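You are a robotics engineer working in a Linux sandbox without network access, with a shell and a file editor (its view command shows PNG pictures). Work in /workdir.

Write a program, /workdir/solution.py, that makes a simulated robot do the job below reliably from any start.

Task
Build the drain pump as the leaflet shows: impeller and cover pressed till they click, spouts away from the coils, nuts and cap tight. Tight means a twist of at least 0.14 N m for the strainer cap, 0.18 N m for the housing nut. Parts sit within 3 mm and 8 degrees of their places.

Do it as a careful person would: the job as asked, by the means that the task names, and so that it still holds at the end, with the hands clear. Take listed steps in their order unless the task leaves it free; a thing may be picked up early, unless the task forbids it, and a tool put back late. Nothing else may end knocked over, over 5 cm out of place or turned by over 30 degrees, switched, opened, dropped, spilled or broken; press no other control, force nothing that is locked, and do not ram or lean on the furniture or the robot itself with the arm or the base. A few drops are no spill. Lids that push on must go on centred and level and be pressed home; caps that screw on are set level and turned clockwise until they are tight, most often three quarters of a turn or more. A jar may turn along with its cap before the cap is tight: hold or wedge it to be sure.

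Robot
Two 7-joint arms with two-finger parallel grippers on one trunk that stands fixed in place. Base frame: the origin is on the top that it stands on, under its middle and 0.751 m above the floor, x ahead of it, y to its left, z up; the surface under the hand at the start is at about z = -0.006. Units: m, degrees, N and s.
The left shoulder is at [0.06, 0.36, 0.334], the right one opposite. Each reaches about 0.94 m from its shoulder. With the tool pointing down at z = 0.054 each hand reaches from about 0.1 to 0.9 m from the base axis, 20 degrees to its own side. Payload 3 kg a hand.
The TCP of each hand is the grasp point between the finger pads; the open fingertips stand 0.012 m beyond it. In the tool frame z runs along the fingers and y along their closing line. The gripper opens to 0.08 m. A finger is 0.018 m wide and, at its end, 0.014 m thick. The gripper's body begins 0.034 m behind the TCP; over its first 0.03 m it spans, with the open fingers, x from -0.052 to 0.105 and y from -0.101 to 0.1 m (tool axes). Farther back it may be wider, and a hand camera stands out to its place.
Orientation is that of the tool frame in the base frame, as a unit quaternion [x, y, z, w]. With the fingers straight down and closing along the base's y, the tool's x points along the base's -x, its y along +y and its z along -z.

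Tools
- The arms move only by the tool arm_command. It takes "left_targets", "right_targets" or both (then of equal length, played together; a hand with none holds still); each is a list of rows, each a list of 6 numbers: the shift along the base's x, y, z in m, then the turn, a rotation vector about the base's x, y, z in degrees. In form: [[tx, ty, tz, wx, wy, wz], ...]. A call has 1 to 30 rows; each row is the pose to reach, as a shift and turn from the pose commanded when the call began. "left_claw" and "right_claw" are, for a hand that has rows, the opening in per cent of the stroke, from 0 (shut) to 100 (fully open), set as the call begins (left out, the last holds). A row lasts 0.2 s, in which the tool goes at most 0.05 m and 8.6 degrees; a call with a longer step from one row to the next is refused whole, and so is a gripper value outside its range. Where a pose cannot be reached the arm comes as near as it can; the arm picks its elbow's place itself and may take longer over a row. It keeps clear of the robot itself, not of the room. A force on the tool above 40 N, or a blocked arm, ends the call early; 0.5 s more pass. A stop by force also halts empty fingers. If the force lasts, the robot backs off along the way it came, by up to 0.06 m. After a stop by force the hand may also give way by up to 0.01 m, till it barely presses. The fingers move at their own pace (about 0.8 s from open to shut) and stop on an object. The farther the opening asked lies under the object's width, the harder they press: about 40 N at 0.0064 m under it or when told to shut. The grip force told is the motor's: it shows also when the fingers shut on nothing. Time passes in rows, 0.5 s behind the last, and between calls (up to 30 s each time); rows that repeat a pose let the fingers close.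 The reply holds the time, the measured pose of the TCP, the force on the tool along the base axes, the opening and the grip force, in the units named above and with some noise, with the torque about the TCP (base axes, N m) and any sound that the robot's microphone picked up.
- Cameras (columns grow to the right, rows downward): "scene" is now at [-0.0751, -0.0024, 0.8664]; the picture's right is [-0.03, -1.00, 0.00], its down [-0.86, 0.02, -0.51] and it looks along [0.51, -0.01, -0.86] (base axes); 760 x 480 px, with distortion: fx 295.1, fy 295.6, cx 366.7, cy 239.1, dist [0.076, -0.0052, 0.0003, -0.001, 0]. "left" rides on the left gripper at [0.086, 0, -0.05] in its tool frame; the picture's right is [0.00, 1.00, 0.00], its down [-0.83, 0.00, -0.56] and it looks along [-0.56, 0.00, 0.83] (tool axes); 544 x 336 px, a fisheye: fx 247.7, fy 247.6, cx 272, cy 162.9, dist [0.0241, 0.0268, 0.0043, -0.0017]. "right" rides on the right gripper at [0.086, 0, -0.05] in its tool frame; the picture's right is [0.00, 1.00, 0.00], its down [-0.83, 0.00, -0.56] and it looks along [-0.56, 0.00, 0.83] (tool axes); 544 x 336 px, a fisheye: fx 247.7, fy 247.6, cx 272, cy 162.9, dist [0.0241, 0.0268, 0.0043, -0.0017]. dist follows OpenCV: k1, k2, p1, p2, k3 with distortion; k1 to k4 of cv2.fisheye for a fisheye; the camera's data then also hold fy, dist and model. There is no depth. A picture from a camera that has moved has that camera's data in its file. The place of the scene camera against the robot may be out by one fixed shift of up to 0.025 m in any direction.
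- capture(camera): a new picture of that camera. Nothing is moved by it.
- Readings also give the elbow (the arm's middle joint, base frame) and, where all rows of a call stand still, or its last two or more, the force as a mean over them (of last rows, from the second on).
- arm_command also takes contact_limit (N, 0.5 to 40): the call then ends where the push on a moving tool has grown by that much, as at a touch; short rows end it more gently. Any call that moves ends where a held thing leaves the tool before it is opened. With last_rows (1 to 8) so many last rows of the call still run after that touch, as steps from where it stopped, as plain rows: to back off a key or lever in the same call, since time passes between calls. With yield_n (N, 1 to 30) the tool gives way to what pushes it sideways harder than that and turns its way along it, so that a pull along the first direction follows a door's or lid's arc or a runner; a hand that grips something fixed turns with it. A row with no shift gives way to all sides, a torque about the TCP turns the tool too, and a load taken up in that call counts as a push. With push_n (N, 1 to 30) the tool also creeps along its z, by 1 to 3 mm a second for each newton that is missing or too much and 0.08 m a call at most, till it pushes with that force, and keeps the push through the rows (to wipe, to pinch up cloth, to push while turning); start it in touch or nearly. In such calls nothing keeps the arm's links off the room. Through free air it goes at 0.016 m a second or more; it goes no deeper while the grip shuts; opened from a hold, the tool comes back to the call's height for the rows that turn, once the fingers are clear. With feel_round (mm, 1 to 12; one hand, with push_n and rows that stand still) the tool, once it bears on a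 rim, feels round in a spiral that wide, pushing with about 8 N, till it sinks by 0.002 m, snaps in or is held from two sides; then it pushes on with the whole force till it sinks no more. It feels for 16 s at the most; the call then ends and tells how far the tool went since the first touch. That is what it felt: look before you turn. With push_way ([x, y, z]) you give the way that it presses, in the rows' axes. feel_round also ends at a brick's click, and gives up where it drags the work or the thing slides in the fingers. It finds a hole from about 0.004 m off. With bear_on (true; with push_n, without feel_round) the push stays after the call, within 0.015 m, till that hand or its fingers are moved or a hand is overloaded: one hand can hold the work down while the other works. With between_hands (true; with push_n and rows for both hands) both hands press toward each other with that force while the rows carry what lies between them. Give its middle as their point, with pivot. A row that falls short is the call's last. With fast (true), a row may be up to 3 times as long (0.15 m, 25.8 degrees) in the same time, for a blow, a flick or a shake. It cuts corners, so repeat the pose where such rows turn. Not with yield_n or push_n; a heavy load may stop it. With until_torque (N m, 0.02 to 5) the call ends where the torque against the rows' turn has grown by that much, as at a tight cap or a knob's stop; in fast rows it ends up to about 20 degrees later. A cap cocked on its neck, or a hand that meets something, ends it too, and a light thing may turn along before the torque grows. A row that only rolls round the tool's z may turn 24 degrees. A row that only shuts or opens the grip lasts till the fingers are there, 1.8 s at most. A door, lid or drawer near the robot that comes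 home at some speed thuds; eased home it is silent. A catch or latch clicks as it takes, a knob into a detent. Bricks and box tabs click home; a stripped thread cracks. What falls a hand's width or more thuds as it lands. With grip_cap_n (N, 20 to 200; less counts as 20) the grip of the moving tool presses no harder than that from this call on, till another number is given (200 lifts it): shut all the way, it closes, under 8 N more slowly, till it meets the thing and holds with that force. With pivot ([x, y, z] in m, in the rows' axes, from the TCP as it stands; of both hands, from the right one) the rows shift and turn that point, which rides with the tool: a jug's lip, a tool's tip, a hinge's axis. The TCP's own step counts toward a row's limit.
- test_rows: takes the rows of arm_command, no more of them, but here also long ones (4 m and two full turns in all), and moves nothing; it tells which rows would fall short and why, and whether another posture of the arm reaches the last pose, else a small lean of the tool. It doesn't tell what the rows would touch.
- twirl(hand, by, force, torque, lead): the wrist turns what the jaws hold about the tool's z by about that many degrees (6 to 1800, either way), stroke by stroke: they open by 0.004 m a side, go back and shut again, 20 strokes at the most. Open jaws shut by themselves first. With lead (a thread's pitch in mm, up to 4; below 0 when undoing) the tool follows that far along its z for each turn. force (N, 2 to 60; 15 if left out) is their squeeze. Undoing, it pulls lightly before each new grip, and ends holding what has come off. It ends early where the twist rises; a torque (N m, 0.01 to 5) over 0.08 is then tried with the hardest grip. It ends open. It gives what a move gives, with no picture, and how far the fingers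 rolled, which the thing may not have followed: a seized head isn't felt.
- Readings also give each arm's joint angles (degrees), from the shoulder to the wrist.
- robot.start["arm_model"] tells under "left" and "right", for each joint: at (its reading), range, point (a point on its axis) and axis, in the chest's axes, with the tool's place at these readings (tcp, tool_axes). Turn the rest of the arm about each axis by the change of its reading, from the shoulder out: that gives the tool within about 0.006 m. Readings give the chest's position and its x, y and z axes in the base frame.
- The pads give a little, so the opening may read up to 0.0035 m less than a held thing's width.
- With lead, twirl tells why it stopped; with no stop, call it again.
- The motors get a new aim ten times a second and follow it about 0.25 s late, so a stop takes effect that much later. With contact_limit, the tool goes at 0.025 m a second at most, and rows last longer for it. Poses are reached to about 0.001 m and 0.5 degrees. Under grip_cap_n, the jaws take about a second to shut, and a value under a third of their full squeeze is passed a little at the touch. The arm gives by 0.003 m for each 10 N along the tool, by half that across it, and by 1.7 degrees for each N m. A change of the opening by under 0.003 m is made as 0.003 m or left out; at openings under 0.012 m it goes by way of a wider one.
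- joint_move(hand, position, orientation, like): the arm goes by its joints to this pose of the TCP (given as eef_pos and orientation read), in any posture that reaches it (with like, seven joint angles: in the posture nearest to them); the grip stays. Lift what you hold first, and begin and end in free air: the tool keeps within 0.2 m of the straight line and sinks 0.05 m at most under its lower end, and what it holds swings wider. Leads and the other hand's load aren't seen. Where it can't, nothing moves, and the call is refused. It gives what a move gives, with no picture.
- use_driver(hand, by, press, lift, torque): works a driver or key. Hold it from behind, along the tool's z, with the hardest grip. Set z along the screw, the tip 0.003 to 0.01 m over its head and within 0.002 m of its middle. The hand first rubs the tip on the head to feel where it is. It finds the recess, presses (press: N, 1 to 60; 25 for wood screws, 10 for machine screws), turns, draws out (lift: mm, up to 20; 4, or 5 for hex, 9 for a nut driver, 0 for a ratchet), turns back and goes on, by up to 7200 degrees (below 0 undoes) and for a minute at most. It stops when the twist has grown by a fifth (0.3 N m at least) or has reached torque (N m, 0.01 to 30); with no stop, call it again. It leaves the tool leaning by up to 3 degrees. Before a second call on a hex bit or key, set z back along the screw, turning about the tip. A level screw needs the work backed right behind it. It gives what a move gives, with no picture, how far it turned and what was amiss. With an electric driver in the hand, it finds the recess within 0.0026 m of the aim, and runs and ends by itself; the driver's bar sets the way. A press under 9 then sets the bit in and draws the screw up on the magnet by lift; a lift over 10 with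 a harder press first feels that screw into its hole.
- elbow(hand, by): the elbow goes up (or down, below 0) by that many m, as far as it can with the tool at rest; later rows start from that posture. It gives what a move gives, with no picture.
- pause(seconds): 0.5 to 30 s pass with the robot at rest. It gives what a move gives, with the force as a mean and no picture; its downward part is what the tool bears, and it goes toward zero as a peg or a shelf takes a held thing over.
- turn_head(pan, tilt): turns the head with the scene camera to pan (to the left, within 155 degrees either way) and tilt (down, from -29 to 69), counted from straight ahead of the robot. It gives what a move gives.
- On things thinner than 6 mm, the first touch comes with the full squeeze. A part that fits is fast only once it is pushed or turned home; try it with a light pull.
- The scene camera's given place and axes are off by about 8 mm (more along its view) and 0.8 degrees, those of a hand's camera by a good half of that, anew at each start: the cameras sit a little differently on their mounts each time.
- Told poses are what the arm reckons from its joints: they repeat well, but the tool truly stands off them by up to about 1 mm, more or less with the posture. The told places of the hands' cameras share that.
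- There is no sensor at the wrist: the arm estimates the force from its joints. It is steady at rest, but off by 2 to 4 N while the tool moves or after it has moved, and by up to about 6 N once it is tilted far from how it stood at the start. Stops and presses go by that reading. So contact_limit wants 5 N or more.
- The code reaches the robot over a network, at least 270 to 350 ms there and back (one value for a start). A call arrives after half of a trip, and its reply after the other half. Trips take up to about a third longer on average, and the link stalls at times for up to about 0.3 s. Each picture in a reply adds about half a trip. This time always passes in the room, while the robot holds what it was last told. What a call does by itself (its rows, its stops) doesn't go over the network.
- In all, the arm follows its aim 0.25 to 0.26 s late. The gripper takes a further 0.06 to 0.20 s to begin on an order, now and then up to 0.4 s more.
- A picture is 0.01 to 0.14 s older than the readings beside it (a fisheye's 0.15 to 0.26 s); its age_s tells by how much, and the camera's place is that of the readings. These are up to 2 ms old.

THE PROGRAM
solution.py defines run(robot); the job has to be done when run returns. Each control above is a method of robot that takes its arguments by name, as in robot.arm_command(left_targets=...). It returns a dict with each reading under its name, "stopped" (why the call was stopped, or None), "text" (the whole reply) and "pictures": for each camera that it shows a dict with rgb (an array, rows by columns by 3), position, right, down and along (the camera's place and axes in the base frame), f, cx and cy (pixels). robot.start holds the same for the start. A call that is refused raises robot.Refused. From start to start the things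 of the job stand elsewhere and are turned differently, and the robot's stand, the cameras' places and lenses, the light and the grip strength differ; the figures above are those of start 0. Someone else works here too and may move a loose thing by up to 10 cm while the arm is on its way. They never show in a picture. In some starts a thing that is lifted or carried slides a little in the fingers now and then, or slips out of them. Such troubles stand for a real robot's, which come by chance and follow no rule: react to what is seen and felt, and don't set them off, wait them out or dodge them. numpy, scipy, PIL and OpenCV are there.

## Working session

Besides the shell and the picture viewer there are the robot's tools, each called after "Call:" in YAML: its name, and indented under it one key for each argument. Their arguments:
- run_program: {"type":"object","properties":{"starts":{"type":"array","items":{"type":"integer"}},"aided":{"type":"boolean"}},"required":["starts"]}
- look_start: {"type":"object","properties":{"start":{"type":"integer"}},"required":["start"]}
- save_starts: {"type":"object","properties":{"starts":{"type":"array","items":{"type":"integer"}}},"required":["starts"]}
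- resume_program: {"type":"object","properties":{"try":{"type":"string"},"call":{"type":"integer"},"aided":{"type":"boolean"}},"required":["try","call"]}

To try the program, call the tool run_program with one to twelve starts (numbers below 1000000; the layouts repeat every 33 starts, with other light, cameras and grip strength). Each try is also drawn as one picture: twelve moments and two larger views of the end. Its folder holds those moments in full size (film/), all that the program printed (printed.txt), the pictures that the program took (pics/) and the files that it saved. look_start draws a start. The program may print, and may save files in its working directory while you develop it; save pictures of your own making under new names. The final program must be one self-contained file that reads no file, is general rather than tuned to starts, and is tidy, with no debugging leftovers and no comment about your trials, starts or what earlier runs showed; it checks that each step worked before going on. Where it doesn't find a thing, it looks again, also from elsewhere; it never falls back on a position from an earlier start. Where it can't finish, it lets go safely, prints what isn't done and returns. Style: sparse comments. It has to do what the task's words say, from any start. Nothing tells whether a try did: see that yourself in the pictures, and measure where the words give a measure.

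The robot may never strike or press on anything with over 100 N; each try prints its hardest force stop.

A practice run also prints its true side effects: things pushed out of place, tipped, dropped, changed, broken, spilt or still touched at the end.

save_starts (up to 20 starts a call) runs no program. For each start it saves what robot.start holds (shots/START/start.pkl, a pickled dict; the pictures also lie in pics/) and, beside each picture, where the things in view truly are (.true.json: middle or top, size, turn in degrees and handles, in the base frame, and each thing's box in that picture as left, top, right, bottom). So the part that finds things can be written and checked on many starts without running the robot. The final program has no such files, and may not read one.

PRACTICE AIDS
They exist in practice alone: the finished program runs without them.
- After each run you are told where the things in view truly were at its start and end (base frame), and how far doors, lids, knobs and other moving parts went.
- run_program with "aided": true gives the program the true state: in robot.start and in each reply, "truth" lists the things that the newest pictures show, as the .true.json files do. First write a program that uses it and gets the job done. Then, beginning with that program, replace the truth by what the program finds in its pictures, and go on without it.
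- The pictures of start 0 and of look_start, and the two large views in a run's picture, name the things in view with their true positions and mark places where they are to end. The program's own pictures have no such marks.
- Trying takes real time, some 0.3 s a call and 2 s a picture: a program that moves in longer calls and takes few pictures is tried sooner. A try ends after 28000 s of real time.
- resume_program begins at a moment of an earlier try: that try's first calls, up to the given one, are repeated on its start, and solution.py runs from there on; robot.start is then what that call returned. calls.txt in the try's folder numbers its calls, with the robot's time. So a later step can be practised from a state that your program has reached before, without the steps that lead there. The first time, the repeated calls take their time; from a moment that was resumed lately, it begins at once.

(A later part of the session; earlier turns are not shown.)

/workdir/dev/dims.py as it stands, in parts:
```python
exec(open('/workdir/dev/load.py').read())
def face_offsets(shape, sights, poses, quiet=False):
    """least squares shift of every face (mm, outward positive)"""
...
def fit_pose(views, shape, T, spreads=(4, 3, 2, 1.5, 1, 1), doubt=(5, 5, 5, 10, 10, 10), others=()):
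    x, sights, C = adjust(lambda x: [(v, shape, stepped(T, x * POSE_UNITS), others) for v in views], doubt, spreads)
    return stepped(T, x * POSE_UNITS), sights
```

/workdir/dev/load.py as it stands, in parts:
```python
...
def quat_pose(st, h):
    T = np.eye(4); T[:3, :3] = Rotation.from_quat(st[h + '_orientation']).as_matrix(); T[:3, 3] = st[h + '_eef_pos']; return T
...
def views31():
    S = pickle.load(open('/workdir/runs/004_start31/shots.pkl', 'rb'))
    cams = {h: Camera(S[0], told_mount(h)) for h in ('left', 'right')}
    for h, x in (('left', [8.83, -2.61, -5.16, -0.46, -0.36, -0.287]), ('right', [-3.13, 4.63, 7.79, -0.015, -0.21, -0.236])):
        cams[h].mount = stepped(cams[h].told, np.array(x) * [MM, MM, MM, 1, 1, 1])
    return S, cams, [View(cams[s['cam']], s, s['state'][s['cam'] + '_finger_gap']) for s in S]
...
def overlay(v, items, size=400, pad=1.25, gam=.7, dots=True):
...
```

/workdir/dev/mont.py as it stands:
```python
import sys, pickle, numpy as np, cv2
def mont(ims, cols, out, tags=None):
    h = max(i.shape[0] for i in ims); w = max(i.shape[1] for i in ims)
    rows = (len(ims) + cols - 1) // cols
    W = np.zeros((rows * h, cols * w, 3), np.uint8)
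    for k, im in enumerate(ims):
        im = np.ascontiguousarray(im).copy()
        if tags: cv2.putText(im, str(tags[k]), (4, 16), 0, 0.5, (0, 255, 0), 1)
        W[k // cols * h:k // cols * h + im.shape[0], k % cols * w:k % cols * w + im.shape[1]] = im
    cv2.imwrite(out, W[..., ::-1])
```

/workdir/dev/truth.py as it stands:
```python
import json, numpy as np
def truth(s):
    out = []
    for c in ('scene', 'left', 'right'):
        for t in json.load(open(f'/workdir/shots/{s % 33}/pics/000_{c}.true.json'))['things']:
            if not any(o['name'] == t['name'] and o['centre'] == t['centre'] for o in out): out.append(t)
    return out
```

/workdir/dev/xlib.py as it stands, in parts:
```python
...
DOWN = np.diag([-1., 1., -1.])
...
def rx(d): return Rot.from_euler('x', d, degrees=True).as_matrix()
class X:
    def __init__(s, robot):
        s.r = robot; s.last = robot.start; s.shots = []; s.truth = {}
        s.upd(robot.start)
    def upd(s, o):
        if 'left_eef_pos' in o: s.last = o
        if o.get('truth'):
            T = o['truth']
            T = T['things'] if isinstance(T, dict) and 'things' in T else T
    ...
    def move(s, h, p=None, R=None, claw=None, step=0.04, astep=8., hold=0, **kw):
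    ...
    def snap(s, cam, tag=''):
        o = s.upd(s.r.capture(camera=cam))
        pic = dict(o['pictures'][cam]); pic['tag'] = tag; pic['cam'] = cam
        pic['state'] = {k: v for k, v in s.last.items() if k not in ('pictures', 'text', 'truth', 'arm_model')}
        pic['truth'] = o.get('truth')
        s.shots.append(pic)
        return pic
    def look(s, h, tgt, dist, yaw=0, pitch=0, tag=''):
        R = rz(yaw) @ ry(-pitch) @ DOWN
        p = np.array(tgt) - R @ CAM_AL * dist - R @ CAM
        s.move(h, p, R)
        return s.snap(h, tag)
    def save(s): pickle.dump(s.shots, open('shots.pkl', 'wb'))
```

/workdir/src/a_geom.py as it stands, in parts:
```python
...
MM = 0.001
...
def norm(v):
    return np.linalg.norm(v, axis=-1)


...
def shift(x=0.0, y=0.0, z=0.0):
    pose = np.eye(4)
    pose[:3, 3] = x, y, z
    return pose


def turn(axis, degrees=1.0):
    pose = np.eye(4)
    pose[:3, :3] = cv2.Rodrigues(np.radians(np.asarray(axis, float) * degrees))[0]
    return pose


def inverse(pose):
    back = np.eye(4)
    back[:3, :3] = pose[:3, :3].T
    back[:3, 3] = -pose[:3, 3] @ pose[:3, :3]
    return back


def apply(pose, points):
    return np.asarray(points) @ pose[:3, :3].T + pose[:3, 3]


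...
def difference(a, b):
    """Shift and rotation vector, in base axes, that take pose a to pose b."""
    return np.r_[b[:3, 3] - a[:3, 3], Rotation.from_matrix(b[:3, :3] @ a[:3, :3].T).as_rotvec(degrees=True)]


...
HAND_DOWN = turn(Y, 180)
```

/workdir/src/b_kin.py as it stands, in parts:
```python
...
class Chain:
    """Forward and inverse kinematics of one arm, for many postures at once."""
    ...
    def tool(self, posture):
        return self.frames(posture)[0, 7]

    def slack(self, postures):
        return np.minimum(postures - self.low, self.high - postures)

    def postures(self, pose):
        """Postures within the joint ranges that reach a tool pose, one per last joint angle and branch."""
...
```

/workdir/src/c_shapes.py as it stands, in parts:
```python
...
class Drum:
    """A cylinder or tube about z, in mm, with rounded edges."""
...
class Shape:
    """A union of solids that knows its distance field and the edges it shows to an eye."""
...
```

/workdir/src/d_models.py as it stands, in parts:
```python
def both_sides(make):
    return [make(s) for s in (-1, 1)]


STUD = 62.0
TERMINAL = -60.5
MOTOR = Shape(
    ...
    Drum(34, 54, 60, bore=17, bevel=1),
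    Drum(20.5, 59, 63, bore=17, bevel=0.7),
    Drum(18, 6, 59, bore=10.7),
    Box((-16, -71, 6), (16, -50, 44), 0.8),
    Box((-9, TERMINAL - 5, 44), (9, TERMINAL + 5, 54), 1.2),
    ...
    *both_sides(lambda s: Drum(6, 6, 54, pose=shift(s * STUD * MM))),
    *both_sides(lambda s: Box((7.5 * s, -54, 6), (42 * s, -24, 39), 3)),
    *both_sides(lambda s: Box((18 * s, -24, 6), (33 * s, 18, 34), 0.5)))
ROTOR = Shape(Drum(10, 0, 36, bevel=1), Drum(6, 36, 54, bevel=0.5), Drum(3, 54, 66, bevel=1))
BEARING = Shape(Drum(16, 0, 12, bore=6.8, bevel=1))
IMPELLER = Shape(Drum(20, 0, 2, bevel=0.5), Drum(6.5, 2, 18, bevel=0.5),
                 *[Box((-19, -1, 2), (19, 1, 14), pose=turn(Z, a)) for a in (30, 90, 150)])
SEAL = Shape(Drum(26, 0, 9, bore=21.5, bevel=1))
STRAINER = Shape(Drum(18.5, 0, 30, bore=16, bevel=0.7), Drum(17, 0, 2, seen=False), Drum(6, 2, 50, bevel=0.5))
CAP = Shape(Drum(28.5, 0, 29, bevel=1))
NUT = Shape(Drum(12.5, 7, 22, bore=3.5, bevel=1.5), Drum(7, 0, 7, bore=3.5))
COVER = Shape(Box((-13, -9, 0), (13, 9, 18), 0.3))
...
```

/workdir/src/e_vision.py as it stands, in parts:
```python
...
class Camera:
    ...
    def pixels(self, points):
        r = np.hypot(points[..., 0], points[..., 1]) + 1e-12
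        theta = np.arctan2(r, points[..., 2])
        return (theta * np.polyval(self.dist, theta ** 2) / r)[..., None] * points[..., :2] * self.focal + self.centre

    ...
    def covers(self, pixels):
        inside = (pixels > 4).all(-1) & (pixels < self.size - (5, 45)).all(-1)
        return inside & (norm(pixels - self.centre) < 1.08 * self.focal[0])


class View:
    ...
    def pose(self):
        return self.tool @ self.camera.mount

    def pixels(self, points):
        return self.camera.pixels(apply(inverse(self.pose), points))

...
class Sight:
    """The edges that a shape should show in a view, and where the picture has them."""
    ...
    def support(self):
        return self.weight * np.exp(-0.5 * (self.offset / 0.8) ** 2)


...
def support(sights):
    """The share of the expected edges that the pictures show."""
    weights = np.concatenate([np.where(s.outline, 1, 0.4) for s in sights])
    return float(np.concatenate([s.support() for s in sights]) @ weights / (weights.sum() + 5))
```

View /workdir/v/a.png

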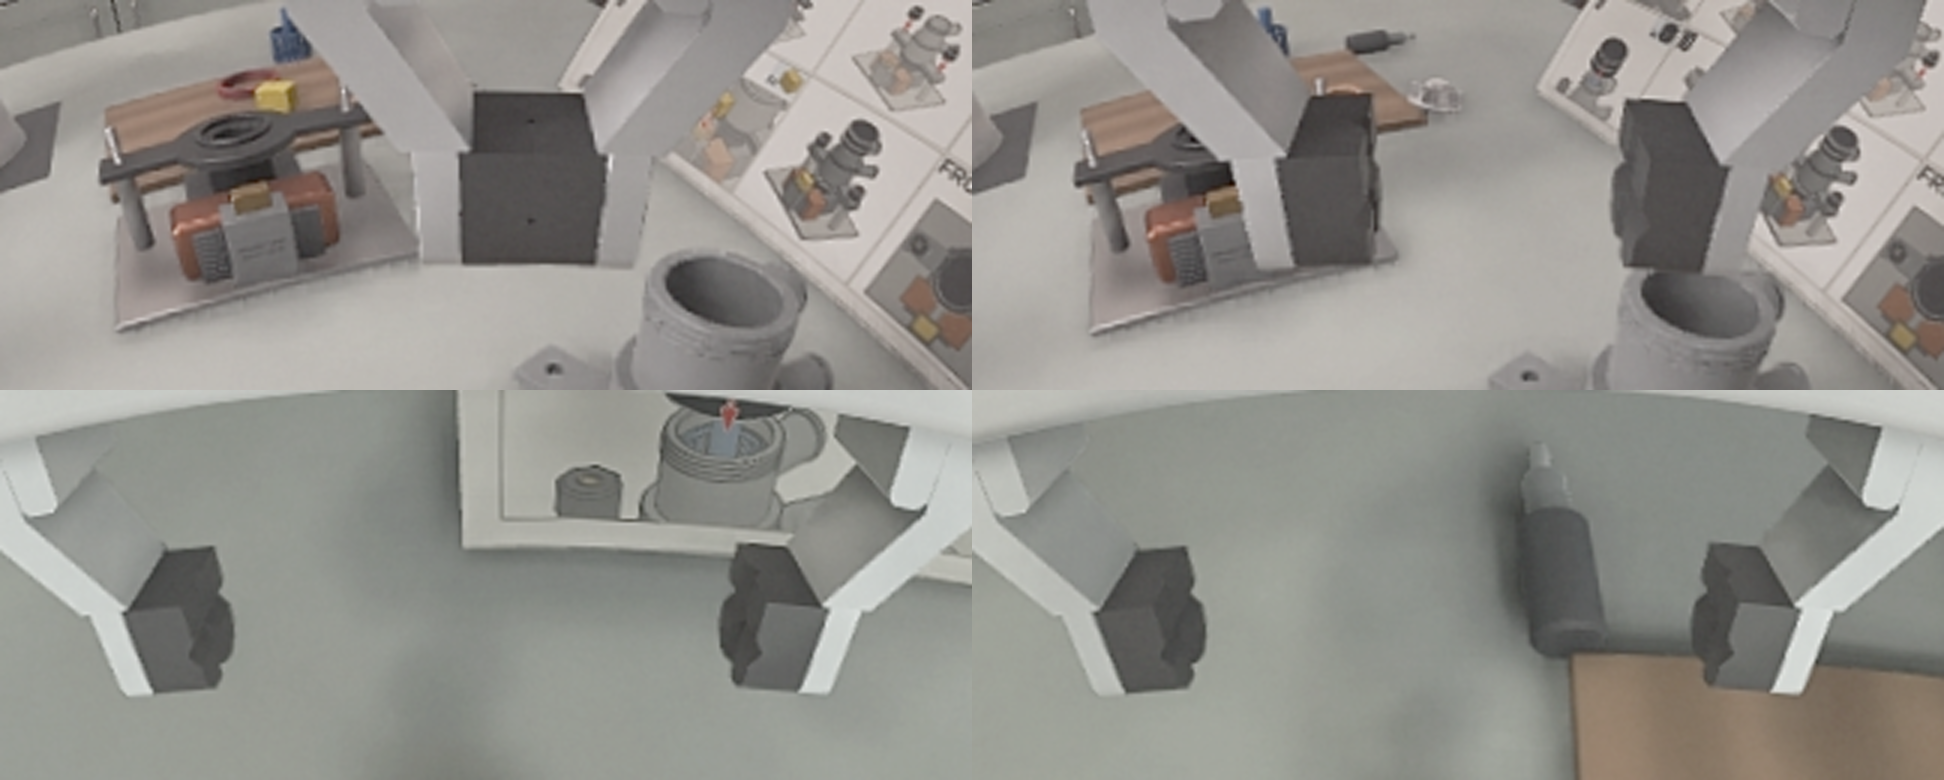

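```bash
cd /workdir; python - <<'EOF'
s=open('/workdir/src/d_models.py').read()
s=s.replace("TERMINAL = -60.5","TERMINAL = -61.0").replace("(-16, -71, 6)","(-16, -72, 6)").replace("(7.5 * s, -54, 6), (42 * s, -24, 39)","(7 * s, -55, 6), (41.5 * s, -25, 39.5)").replace("(18 * s, -24, 6), (33 * s, 18, 34)","(17 * s, -25, 6), (32 * s, 20, 35)").replace("Drum(20.5, 59, 63","Drum(20.1, 59, 63").replace("Drum(18, 6, 59,","Drum(18, 6, 59.5,")
open('/workdir/src/d_models.py','w').write(s)
s=open('/workdir/dev/load.py').read()
s=s.replace("[8.83, -2.61, -5.16, -0.46, -0.36, -0.287]","[9.10,-1.71,-5.08,-0.305,-0.412,-0.186]").replace("[-3.13, 4.63, 7.79, -0.015, -0.21, -0.236]","[-2.13,3.95,6.2,-0.105,-0.11,-0.347]")
open('/workdir/dev/load.py','w').write(s)
EOF
cat > /tmp/t.py <<'EOF'
exec(open('/workdir/dev/dims.py').read())
S,cams,V=views31()
def fing(g): return Shape(*both_sides(lambda s: Box((-8.8,s*(g-1),-6.5),(8.8,s*(g+8),12),.3)),*both_sides(lambda s: Box((-8.8,s*(g+8),-6.5),(8.8,s*(g+13.5),12),seen=False)))
def pads(g): return Shape(*both_sides(lambda s: Box((-8.8,s*(g-1),-6.5),(8.8,s*(g+8),12))))
ims=[]
for I,g in (([40,52,46],40),([66,67,68],40),([109],S[109]['state']['right_finger_gap']*500),([106],1)):
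    sh=pads(g); si=[Sight(V[i],sh,V[i].tool) for i in I]; print(I,g); face_offsets(sh,si,[V[i].tool for i in I])
    ims.append(overlay(V[I[0]],[(sh,V[I[0]].tool)],800)[250:550])
    # triangulation-free check: corners on the plane x = 8.8
mont(ims[:2],2,'v/b.png')
ims=[]
for n,sh,I,T in (('bearing',BEARING,range(21,27),shift(.276,.183,.008)),('seal',SEAL,[27,28,29,9,24,37,71],shift(.265,.255,.008)),('cover',COVER,[33,36,37,38,27,71],shift(.337,.255,.008)@turn(Z,-36)),
  ('imp',IMPELLER,range(39,45),shift(.466,.21,.013)@turn(Y,12)@shift(z=-.009)),('rotor',ROTOR,range(45,51),shift(.476,.372,.01)@turn(Z,5)@turn(Y,90)@shift(z=-.033)),('str',STRAINER,range(51,57),shift(.377,.4,0)),
  ('cap',CAP,[106,109,94,96,98,100],shift(.229,-.179,.021)@turn(Y,-14)@shift(z=-.0145)),('nut',NUT,[106,96,98,100],shift(.277,-.288,.008))):
    T1,si=fit_pose([V[i] for i in I],sh,T,doubt=(3,3,3,3,3,3)); print(n,(difference(T,T1)/POSE_UNITS).round(2),round(support(si),2),[len(s.rows) for s in si]); face_offsets(sh,si,[T1]*9)
    ims+=[overlay(V[i],[(sh,T1)],380) for i in (I[0],I[3])]
mont(ims,4,'v/a.png')
EOF
python /tmp/t.py
```

```text
[40, 52, 46] 40
0 Box y+ -39.9(-0.9) y- -48.4(-0.4) z+ 11.8(-0.2) z- -5.3(+1.2)
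1 Box y+ 48.4(+0.4) y- 40.1(+1.1) z+ 11.6(-0.4) z- -5.7(+0.8)
[66, 67, 68] 40
0 Box y+ -39.8(-0.8) y- -49.1(-1.1) z+ 11.2(-0.8) z- -5.8(+0.7)
1 Box y+ 48.6(+0.6) y- 40.0(+1.0) z- -6.4(+0.1)
[109] 16.0
0 Box y+ -16.0(-1.0) y- -24.9(-0.9) z- -5.4(+1.1)
1 Box y+ 24.4(+0.4) y- 16.2(+1.2) z- -6.3(+0.2)
[106] 1
0 Box y- -8.1(+0.9)
1 Box y+ 8.4(-0.6)
bearing [ 0.2  -0.25 -0.32 -0.14  0.12 -0.04] 0.73 [106, 76, 107, 103, 106, 105]
0 Drum bore 6.7(-0.1) r 16.0(-0.0) z+ 12.0(+0.0) z- -0.0(-0.0)
seal [ 0.59  0.38 -0.68 -0.23  0.28  0.17] 0.6 [214, 211, 212, 216, 214, 216, 211]
0 Drum bore 21.3(-0.2) r 26.0(+0.0) z+ 8.9(-0.1) z- 0.1(+0.1)
cover [ 0.53 -0.2  -0.43 -0.07 -0.63 -0.51] 0.82 [84, 84, 68, 64, 84, 84]
0 Box x+ 12.9(-0.1) x- -12.9(+0.1) y+ 8.9(-0.1) y- -8.9(+0.1) z+ 18.0(-0.0) z- 0.3(+0.3)
imp [0.22 0.72 0.4  0.29 0.04 0.29] 0.62 [243, 245, 245, 234, 252, 251]
0 Drum r 20.2(+0.2) z+ 1.3(-0.7) z- 0.7(+0.7)
1 Drum r 6.9(+0.4) z+ 17.6(-0.4) z- 2.3(+0.3)
2 Box x+ 19.2(+0.2) x- -19.1(-0.1) y+ 1.0(+0.0) y- -0.9(+0.1) z+ 12.7(-1.3) z- 2.1(+0.1)
3 Box x+ 19.2(+0.2) x- -19.3(-0.3) y+ 0.8(-0.2) y- -0.4(+0.6) z+ 13.3(-0.7) z- 2.1(+0.1)
4 Box x+ 18.9(-0.1) x- -19.2(-0.2) y+ 1.0(-0.0) y- -0.8(+0.2) z+ 12.7(-1.3) z- 1.9(-0.1)
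rotor [ 1.03  1.11  0.2   0.08  0.25 -0.13] 0.7 [121, 113, 122, 123, 141, 108]
0 Drum r 10.0(-0.0) z+ 36.1(+0.1) z- 0.0(+0.0)
1 Drum r 6.0(-0.0) z+ 53.8(-0.2) z- 35.9(-0.1)
2 Drum r 2.9(-0.1) z+ 65.9(-0.1) z- 54.2(+0.2)
str [ 0.57  0.32 -0.36 -0.4  -0.45  3.78] 0.75 [203, 151, 203, 195, 200, 217]
0 Drum bore 15.8(-0.2) r 18.3(-0.2) z+ 29.8(-0.2) z- 0.9(+0.9)
1 Drum 
2 Drum r 6.1(+0.1) z+ 50.0(-0.0)
cap [-0.6   0.49 -0.8  -0.36 -0.1   1.59] 0.8 [150, 149, 149, 147, 151, 152]
0 Drum r 28.2(-0.3) z+ 29.2(+0.2) z- -0.5(-0.5)
nut [ 0.23  0.18 -0.89  0.94 -0.58 -0.03] 0.62 [67, 22, 82, 81]
0 Drum bore 3.3(-0.2) r 12.6(+0.1) z+ 22.1(+0.1) z- 5.5(-1.5)
1 Drum bore 3.6(+0.1)
```

View /workdir/v/a.png

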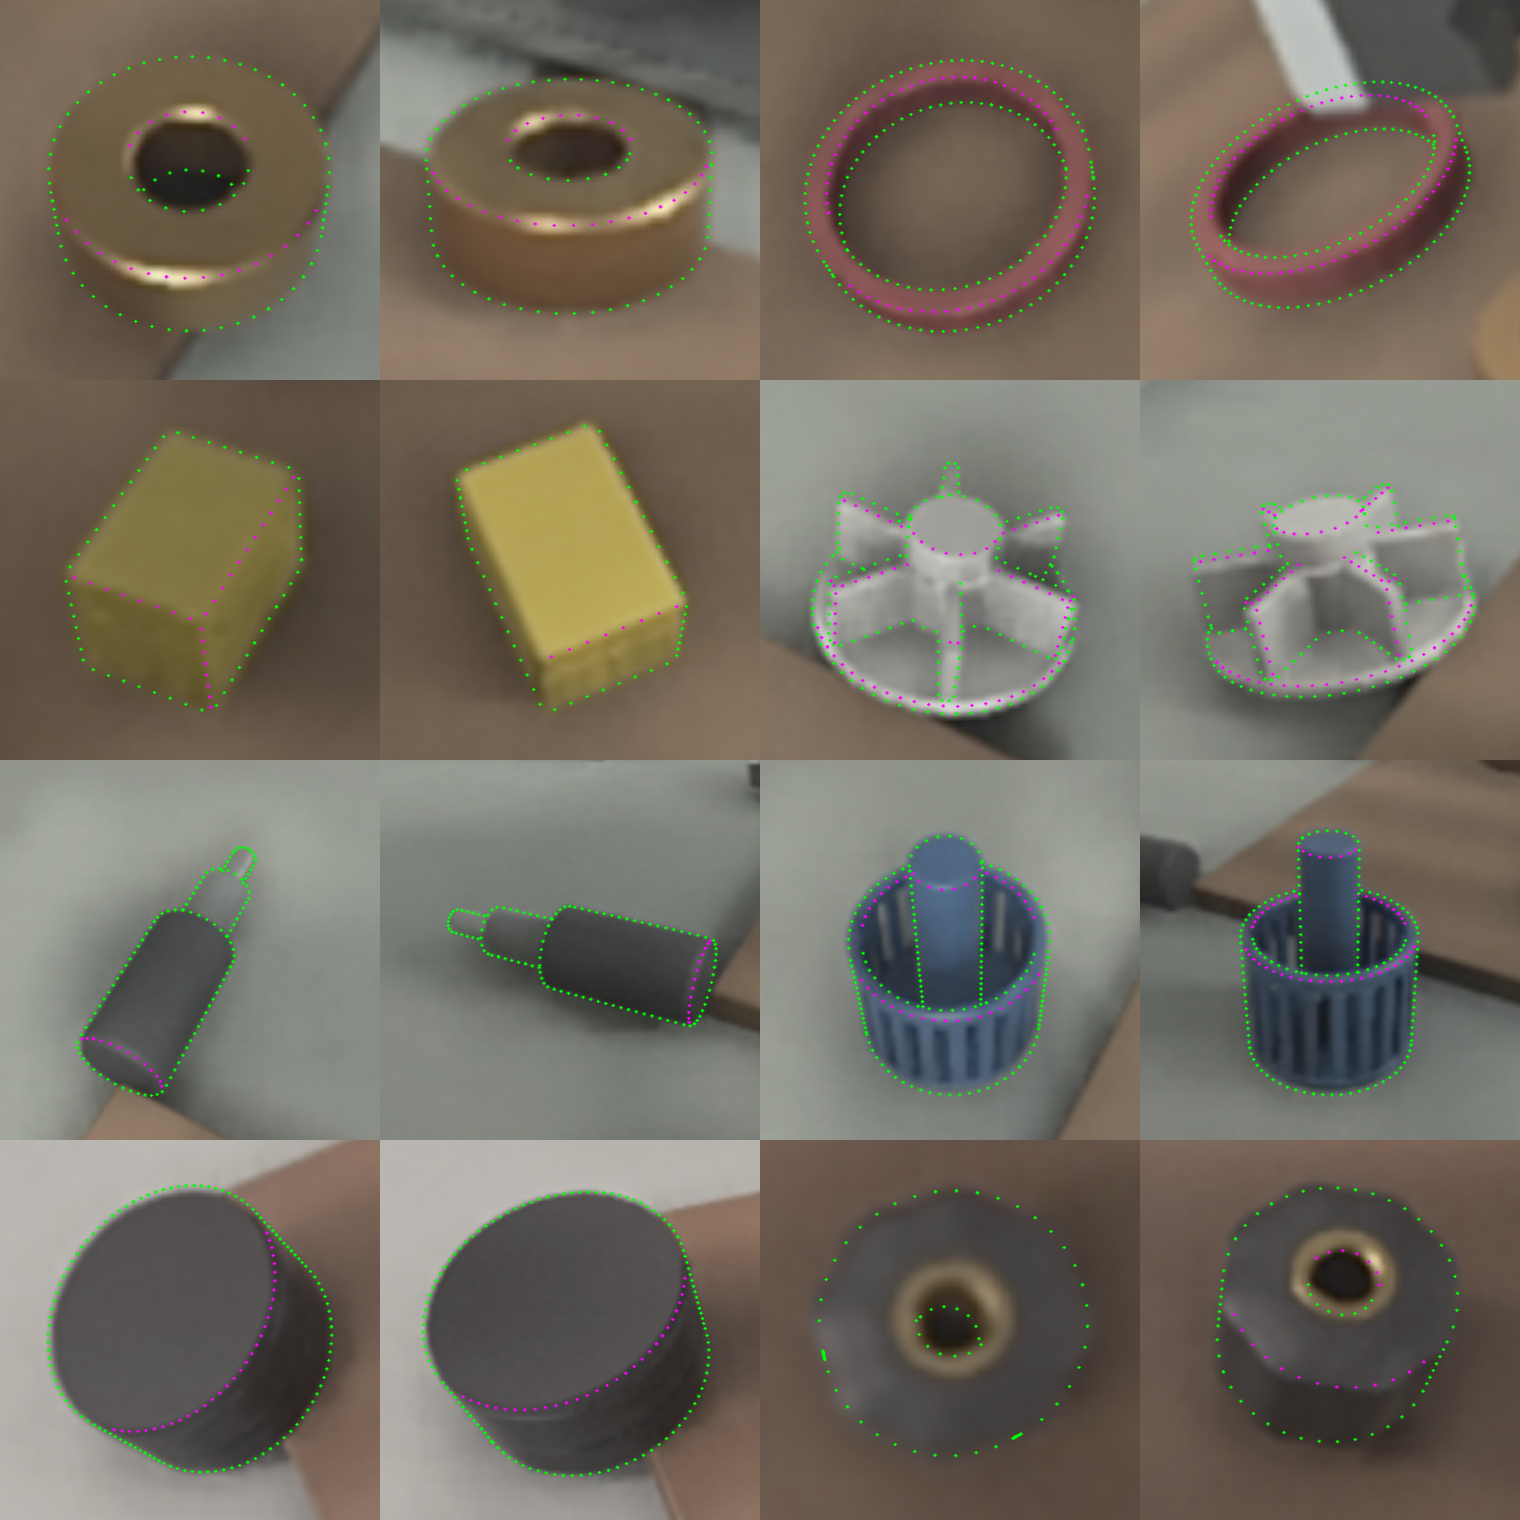

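View /workdir/v/b.png

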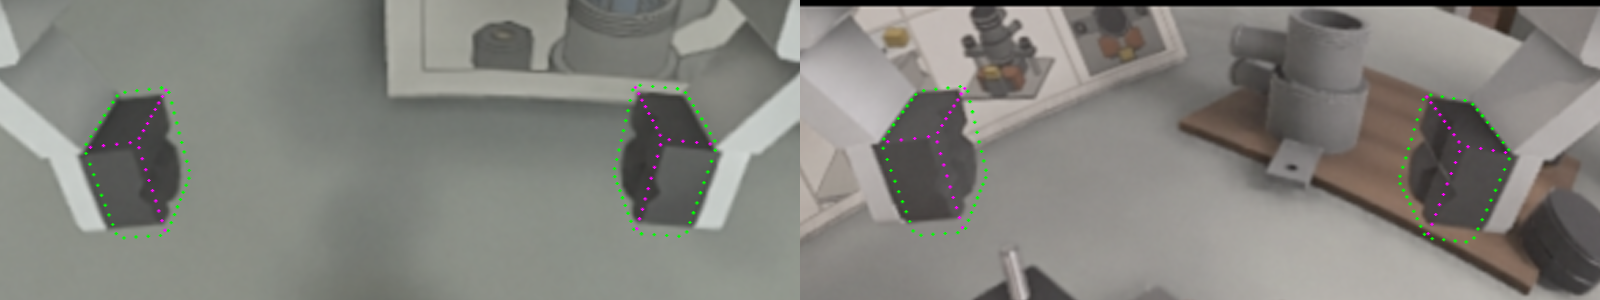

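```bash
cd /workdir; cat > /tmp/t.py <<'EOF'
exec(open('/workdir/dev/dims.py').read())
S,cams,V=views31()
T=shift(.419,-.158,.008)@turn(Z,-67)@shift(0,-.017,0)
I=[i for i in range(len(V)) if norm(V[i].pose[:3,3]-T[:3,3])<.3 and V[i].camera.covers(V[i].pixels(apply(T,HOUSING.points))).all() and V[i].pixels(T[:3,3])[1]<215]
print(I)
T1,si=fit_pose([V[i] for i in I],HOUSING,T,doubt=(3,3,3,.01,.01,3)); print((difference(T,T1)/POSE_UNITS).round(2),round(support(si),2)); face_offsets(HOUSING,si,[T1]*99)
pickle.dump((I,T1),open('/tmp/h.pkl','wb'))
for i in I: print(i,(apply(inverse(T1),V[i].pose[:3,3])*1000).round())
mont([overlay(V[i],[(HOUSING,T1)],380,1.1) for i in I[::max(1,len(I)//12)][:12]],4,'v/a.png',I[::max(1,len(I)//12)])
EOF
python /tmp/t.py
```

```text
[82, 83, 84, 85, 86, 87, 88, 89, 90, 91, 92, 95, 96, 97, 106, 109]
[-0.37 -0.09  0.08 -0.    0.   -0.52] 0.62
0 Drum r 30.2(+0.2) z+ 36.3(+0.3) z- 0.3(+0.3)
1 Drum bore 18.8(-1.2) r 24.0(+0.0) z+ 77.9(-0.1) z- 35.8(-0.2)
2 Box x- -73.8(+0.2) y+ 11.9(-0.6) y- -12.8(-0.3) z+ 6.1(+0.1) z- 0.8(+0.8)
3 Box x+ 73.9(-0.1) y+ 12.1(-0.4) y- -11.9(+0.6) z+ 5.9(-0.1) z- 0.4(+0.4)
82 [  59. -139.  138.]
83 [153. -52. 139.]
84 [136. -47. 152.]
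85 [136. -44. 153.]
86 [138. -40. 153.]
87 [138. -30. 154.]
88 [138. -31. 155.]
89 [  84. -114.  149.]
90 [  82. -118.  149.]
91 [  74. -130.  147.]
92 [  42. -216.  118.]
95 [  34. -212.  133.]
96 [  36. -212.  132.]
97 [  41. -214.  131.]
106 [  75. -186.  204.]
109 [  73. -183.  206.]
```

View /workdir/v/a.png

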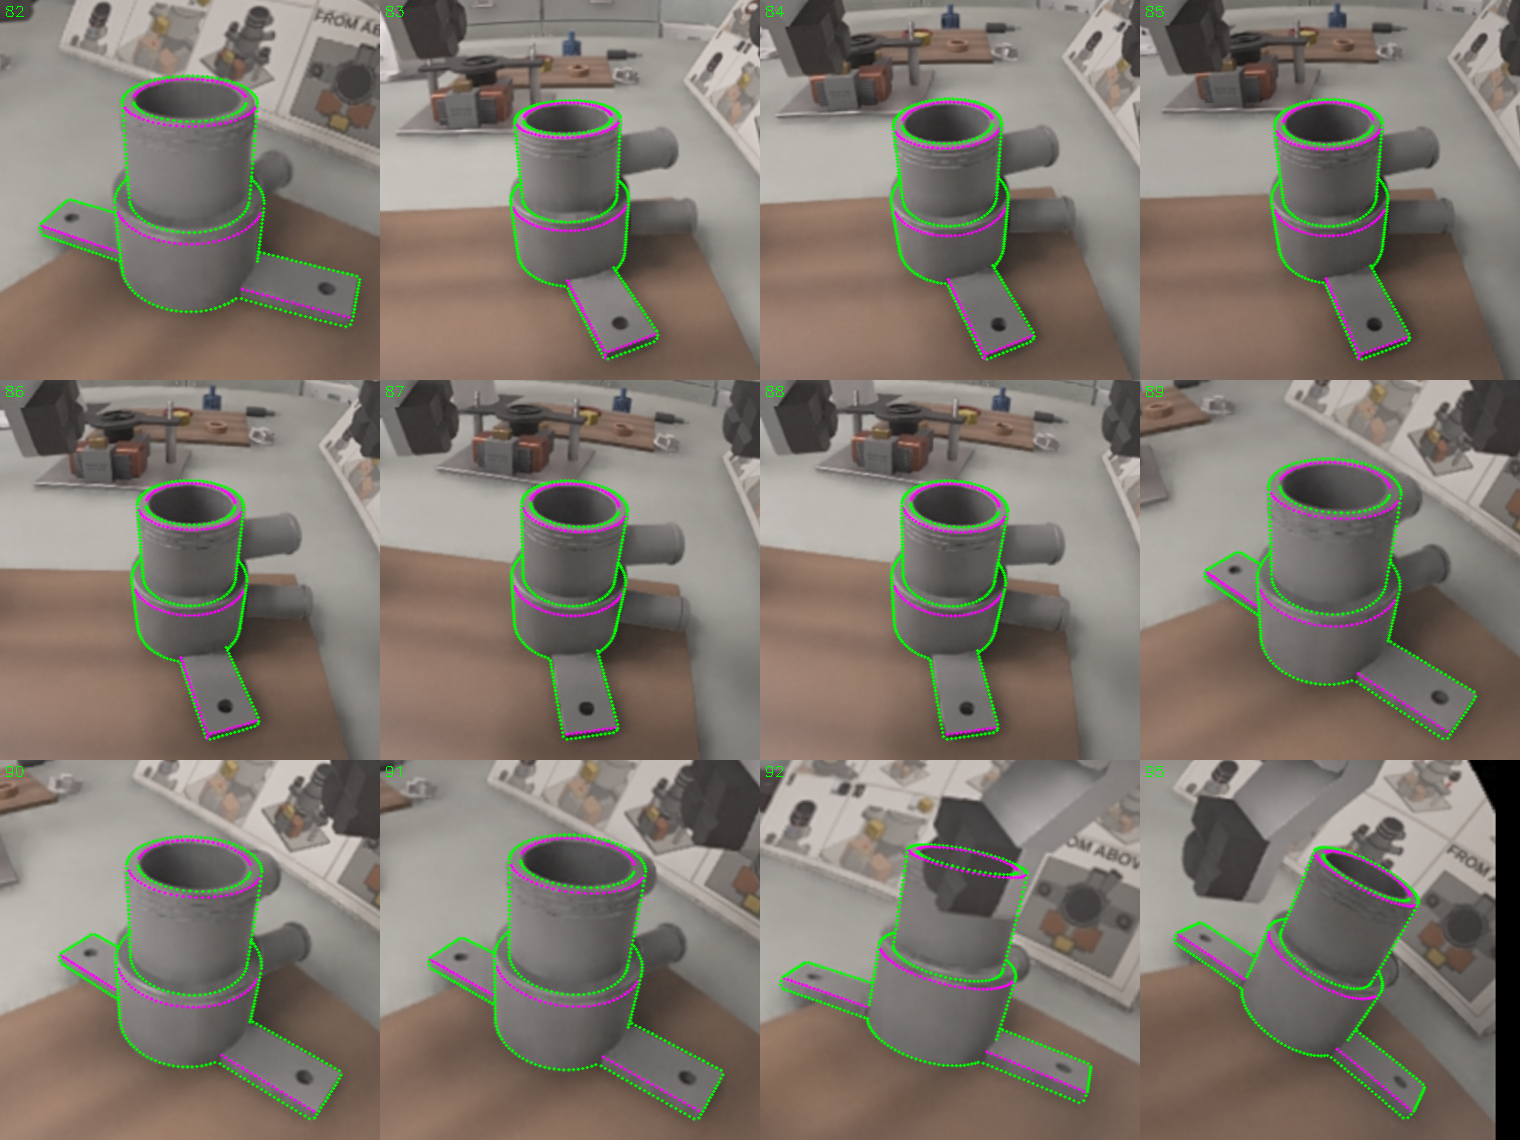

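```bash
cd /workdir; python - <<'EOF'
s=open('/workdir/src/d_models.py').read()
a=s.index('IMPELLER = ')
s=s[:a]+'''IMPELLER = Shape(Drum(20, 0, 2, bevel=0.5), Drum(7, 2, 18, bevel=0.7),
                 *[Box((-19.2, -1, 2), (19.2, 1, 13), pose=turn(Z, a)) for a in (30, 90, 150)])
SEAL = Shape(Drum(26, 0, 9, bore=21.3, bevel=1))
STRAINER = Shape(Drum(18.4, 0, 30, bore=15.8, bevel=1), Drum(17, 0, 2, seen=False), Drum(6, 2, 50, bevel=0.5))
CAP = Shape(Drum(28.3, 0, 29, bevel=1))
NUT = Shape(Drum(12.6, 6, 21, bore=3.5, bevel=1.2), Drum(5.6, 6, 22, bore=3.3), Drum(7, 0, 6, bore=3.3))
COVER = Shape(Box((-13, -9, 0), (13, 9, 18), 0.3))
HOUSING = Shape(
    Drum(30, 0, 36, bevel=1),
    Drum(24, 36, 78, bore=19, bevel=0.5),
    Drum(10, 22, 57, bevel=1, pose=shift(z=53 * MM) @ turn(X, -90)),
    Drum(8.5, 22, 63, bevel=1, pose=shift(10 * MM, 0, 20 * MM) @ turn(Z, -12) @ turn(X, -90)),
    *both_sides(lambda s: Box((25 * s, -12, 0), (58 * s, 12, 6), 0.5)),
    *both_sides(lambda s: Box((66 * s, -12, 0), (74 * s, 12, 6), 0.5)),
    *[Box((56 * s, 4 * t, 0), (68 * s, 12 * t, 6), 0.5) for s in (-1, 1) for t in (-1, 1)],
    *both_sides(lambda s: Drum(8, 0, 6, bore=3.6, pose=shift(s * STUD * MM))))


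'''
open('/workdir/src/d_models.py','w').write(s)
EOF
cat > /tmp/t.py <<'EOF'
exec(open('/workdir/dev/dims.py').read())
S,cams,V=views31()
I,T=pickle.load(open('/tmp/h.pkl','rb')); I=[82,83,87,89,91,106,66,13,14,78,79,80,60,61]
T1,si=fit_pose([V[i] for i in I],HOUSING,T,doubt=(3,3,3,.01,.01,3)); print((difference(T,T1)/POSE_UNITS).round(2),round(support(si),2)); face_offsets(HOUSING,si,[T1]*99)
ims=[overlay(V[i],[(HOUSING,T1)],480,1.1) for i in (66,87,60,61)]
H=Shape(Box((-20,-100,-95),(20,100,-34),8),Box((68,-16,-72),(105,16,-36)),Drum(44,-260,-100))
for i in (101,108):
    Tt=quat_pose(S[i]['state'],'right'); ims.append(overlay(V[i],[(H,Tt)],480,.9))
L=Shape(Box((-2,-210,0),(2,210,322),pose=shift(-.093)@turn(Y,35)))
TL,si=fit_pose(V[:9],L,shift(.649,.004,0)@turn(Z,1),doubt=(9,9,.01,.01,.01,3)); face_offsets(L,si,[TL]*99); print(TL)
ims.append(overlay(V[2],[(L,TL)],480,1.1))
B=Shape(Box((-120,-95,0),(120,95,8)),Drum(15,8,20,bore=10.5,pose=shift(.07,-.05)))
I=[9,41,43,49,50,53,54,37,38,71]
TB,si=fit_pose([V[i] for i in I],B,shift(.325,.272,0)@turn(Z,1),doubt=(9,9,.01,.01,.01,3)); face_offsets(B,si,[TB]*99); print(TB)
ims.append(overlay(V[9],[(B,TB)],480,1.0))
mont(ims,4,'v/a.png')
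EOF
python /tmp/t.py
```

```text
[-0.05  0.06 -0.08 -0.   -0.    0.09] 0.66
0 Drum r 30.1(+0.1) z+ 36.2(+0.2) z- 0.2(+0.2)
1 Drum bore 18.8(-0.2) r 24.0(+0.0) z+ 77.9(-0.1) z- 36.0(+0.0)
2 Drum cx 0.1(+0.1) cy -52.9(+0.1) r 10.4(+0.4) z+ 57.2(+0.2) z- 22.0(-0.0)
3 Drum cx 9.5(-0.3) cy -21.8(-1.8) r 8.9(+0.4) z+ 65.3(+0.2)
4 Box x- -58.7(-0.7) y+ 11.9(-0.1) y- -12.4(-0.4) z+ 5.9(-0.1) z- 0.6(+0.6)
5 Box y+ 11.9(-0.1) y- -12.1(-0.1) z+ 6.1(+0.1) z- 0.5(+0.5)
6 Box x- -74.3(-0.3) y+ 12.1(+0.1) y- -11.9(+0.1) z+ 5.7(-0.3) z- -0.3(-0.3)
7 Box x+ 73.9(-0.1) x- 65.6(-0.4) y+ 12.1(+0.1) y- -11.8(+0.2) z+ 5.9(-0.1) z- -0.4(-0.4)
8 Box y+ -3.1(+0.9) y- -12.2(-0.2) z+ 5.5(-0.5) z- 0.1(+0.1)
9 Box y+ 11.6(-0.4) z+ 6.5(+0.5)
10 Box y+ -3.5(+0.5) y- -12.0(-0.0) z+ 5.9(-0.1) z- 0.5(+0.5)
11 Box y+ 11.8(-0.2) y- 3.3(-0.7) z+ 6.3(+0.3)
12 Drum bore 3.3(-0.3) cx -62.2(-0.2) cy -0.4(-0.4) z+ 5.9(-0.1) z- 1.0(+1.0)
13 Drum bore 3.6(-0.0) cx 62.1(+0.1) cy -0.1(-0.1) z+ 5.9(-0.1) z- -0.6(-0.6)
0 Box x+ -74.3(-0.2) x- -79.0(-0.8) y+ 209.3(-0.7) y- -210.4(-0.4) z+ 268.7(+0.1) z- -52.7(+0.6)
[[ 0.9999 -0.0112  0.      0.6505]
 [ 0.0112  0.9999  0.      0.0016]
 [-0.     -0.      1.      0.    ]
 [ 0.      0.      0.      1.    ]]
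0 Box x+ 119.7(-0.3) x- -119.3(+0.7) y+ 94.8(-0.2) y- -94.7(+0.3) z+ 7.5(-0.5) z- 0.1(+0.1)
1 Drum bore 11.0(+0.5) cx 70.0(+0.0) cy -50.3(-0.3) r 15.6(+0.6) z+ 19.7(-0.3) z- 8.1(+0.1)
[[ 0.9997 -0.0251 -0.0001  0.325 ]
 [ 0.0251  0.9997 -0.0002  0.2719]
 [ 0.0001  0.0002  1.     -0.    ]
 [ 0.      0.      0.      1.    ]]
```

View /workdir/v/a.png

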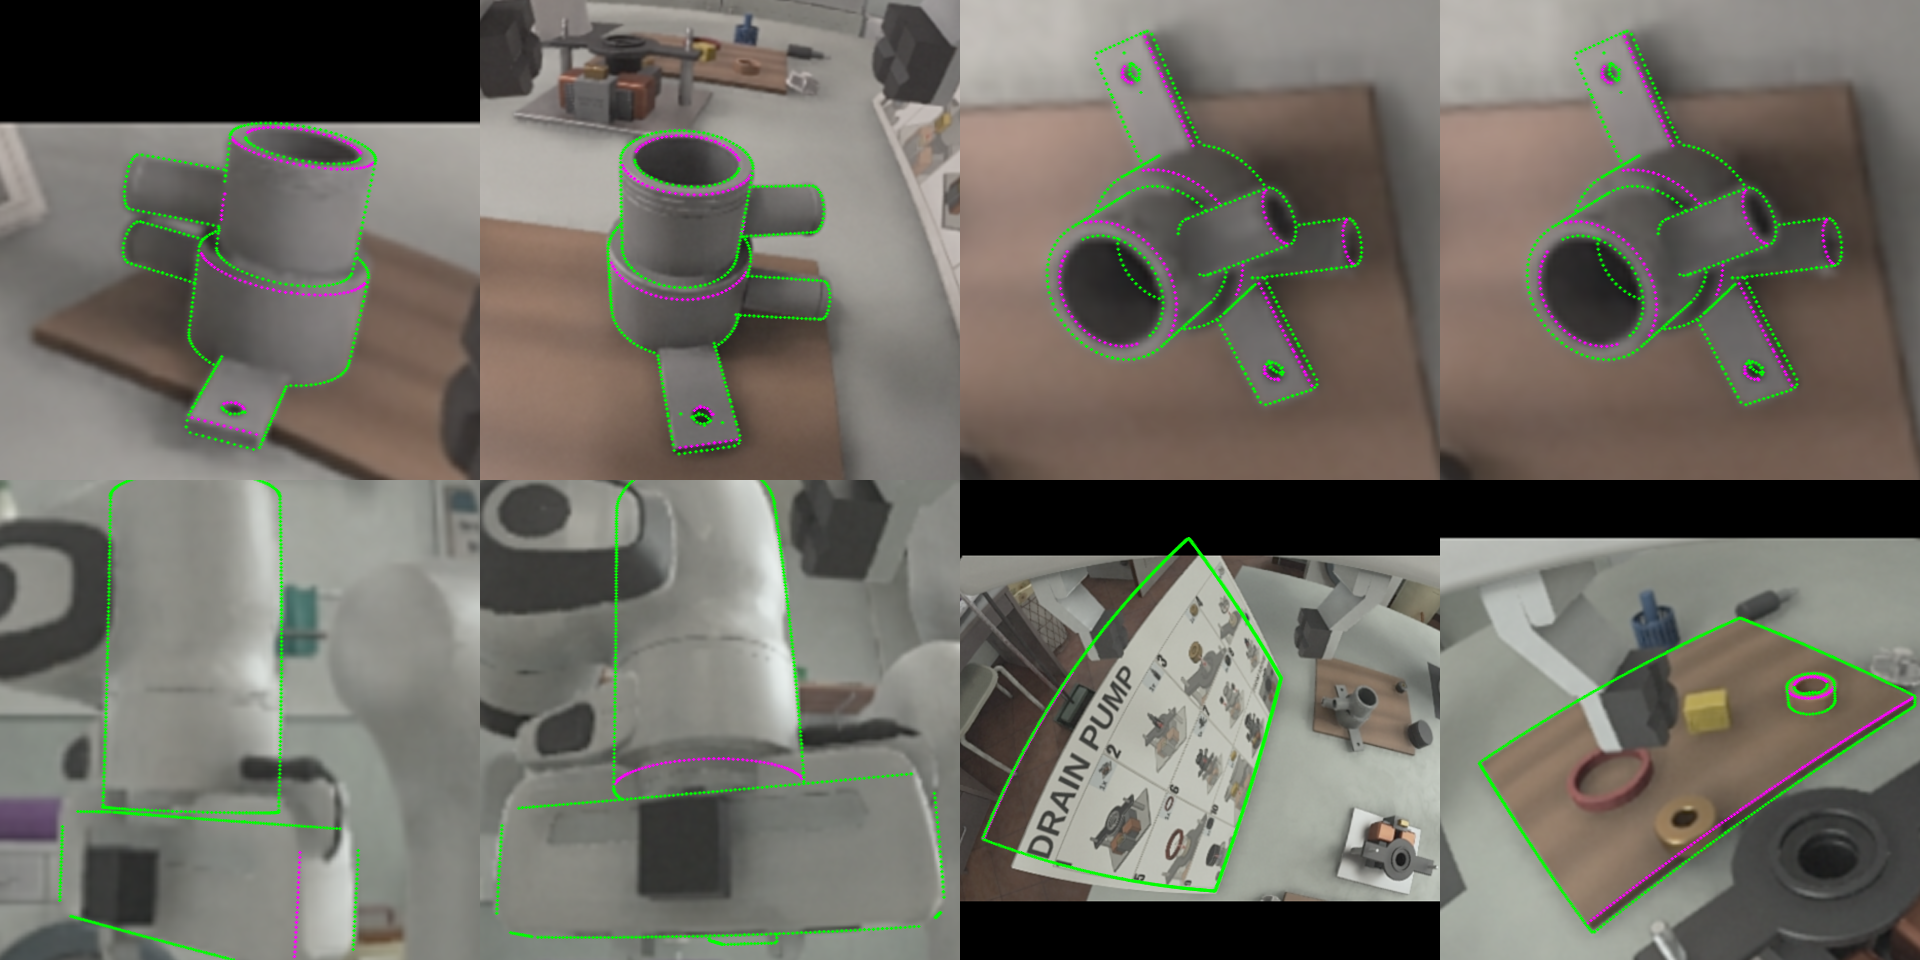

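```bash
cd /workdir; cat > dev/e3.py <<'EOF'
def run(robot):
    x = XX(robot)
    C = {h: Chain(robot.start, h) for h in ('left', 'right')}
    def jm(h, q, show=True):
        T = C[h].tool(q); t0 = x.last['time']; t = time.time()
        try:
            o = x.upd(robot.joint_move(hand=h, position=T[:3, 3].tolist(), orientation=Rotation.from_matrix(T[:3, :3]).as_quat().tolist(), like=list(map(float, q))))
        except robot.Refused as e:
            print('refused', np.round(q), T[:3, 3], e); return False
        p, R = x.pose(h); M = shift(*p); M[:3, :3] = R
        print(h, np.round(q), 'dq', np.round(np.array(o[h + '_joint angles']) - q, 1), 'dT', np.round(difference(T, M) / [MM, MM, MM, 1, 1, 1], 2), 'dt %.1f real %.1f' % (o['time'] - t0, time.time() - t), o['stopped'])
        return True
    def best(h, T, ref=None):
        P = C[h].postures(T)
        if not len(P): print('no ik', T[:3, 3]); return None
        cost = (P[:, 2] / 90) ** 2 + (P[:, 4] / 90) ** 2 + (5 / C[h].slack(P)).sum(1)
        return P[cost.argmin()]
    def pose(p, yaw, pitch=0): return shift(*p) @ turn(Z, yaw) @ turn(Y, -pitch) @ HAND_DOWN
    jm('left', best('left', pose([.4, .42, .33], 0))); jm('right', best('right', pose([.4, -.3, .33], 0)))
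    print(x.last['text'])
    for i in range(5):
        o = x.upd(robot.pause(seconds=0.5)); p = x.snap('right')
        print(o['time'], o['right_eef_pos'], o['right_orientation'], o['right_wrist_force'], o['right_ft_torque'], p['position'], p['along'])
    x.move('right', [.4, -.25, .25], DOWN)
    print(x.last['right_eef_pos'], x.last['right_wrist_force'], x.snap('right')['position'])
    for i in range(3):
        o = x.upd(robot.pause(seconds=0.5)); p = x.snap('right')
        print(o['time'], o['right_eef_pos'], o['right_orientation'], o['right_wrist_force'], o['right_ft_torque'], p['position'], p['along'])
    for d in (.3, .3, .3, -.3, -.3, -.3, 1, -1):
        o = x.upd(robot.arm_command(right_targets=[[d * MM, d * MM, 0, 0, 0, d]])); p = x.snap('right')
        print(d, o['time'], o['right_eef_pos'], o['right_orientation'], o['right_wrist_force'], o['right_ft_torque'], p['position'], p['along'])
    x.shots = []
    g = [.36, -.1, .25]
    jm('right', best('right', pose(g, 0)))
    x.look('left', np.array(g) + [0, 0, .04], .3, -90, 56, 'grip')
    for yaw in (45, 90, 135, 180, 230):
        jm('right', best('right', pose(g, yaw))); x.snap('left', 'grip')
    jm('right', best('right', pose([.4, -.4, .33], 0)))
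    x.snap('left', 'arm')
    for r, pitch, yaw in ((.28, 0, 0), (.25, 0, 0), (.23, 0, 0), (.21, 0, 0), (.21, 0, 90), (.19, -15, 0), (.17, -30, 0), (.15, -35, 0), (.14, -45, 0), (.13, -45, 0), (.12, -45, 0), (.11, -50, 0)):
        q = best('right', pose([.06 + r, -.36, .05], yaw, pitch))
        print(r, pitch, yaw)
        if q is not None and jm('right', q): x.snap('left', 'arm')
    x.save()
EOF
(cat src/a_geom.py src/b_kin.py; sed 's/^class X:/class XX:/' dev/xlib.py; cat dev/e3.py) > solution.py
```

```text
(no output)
```

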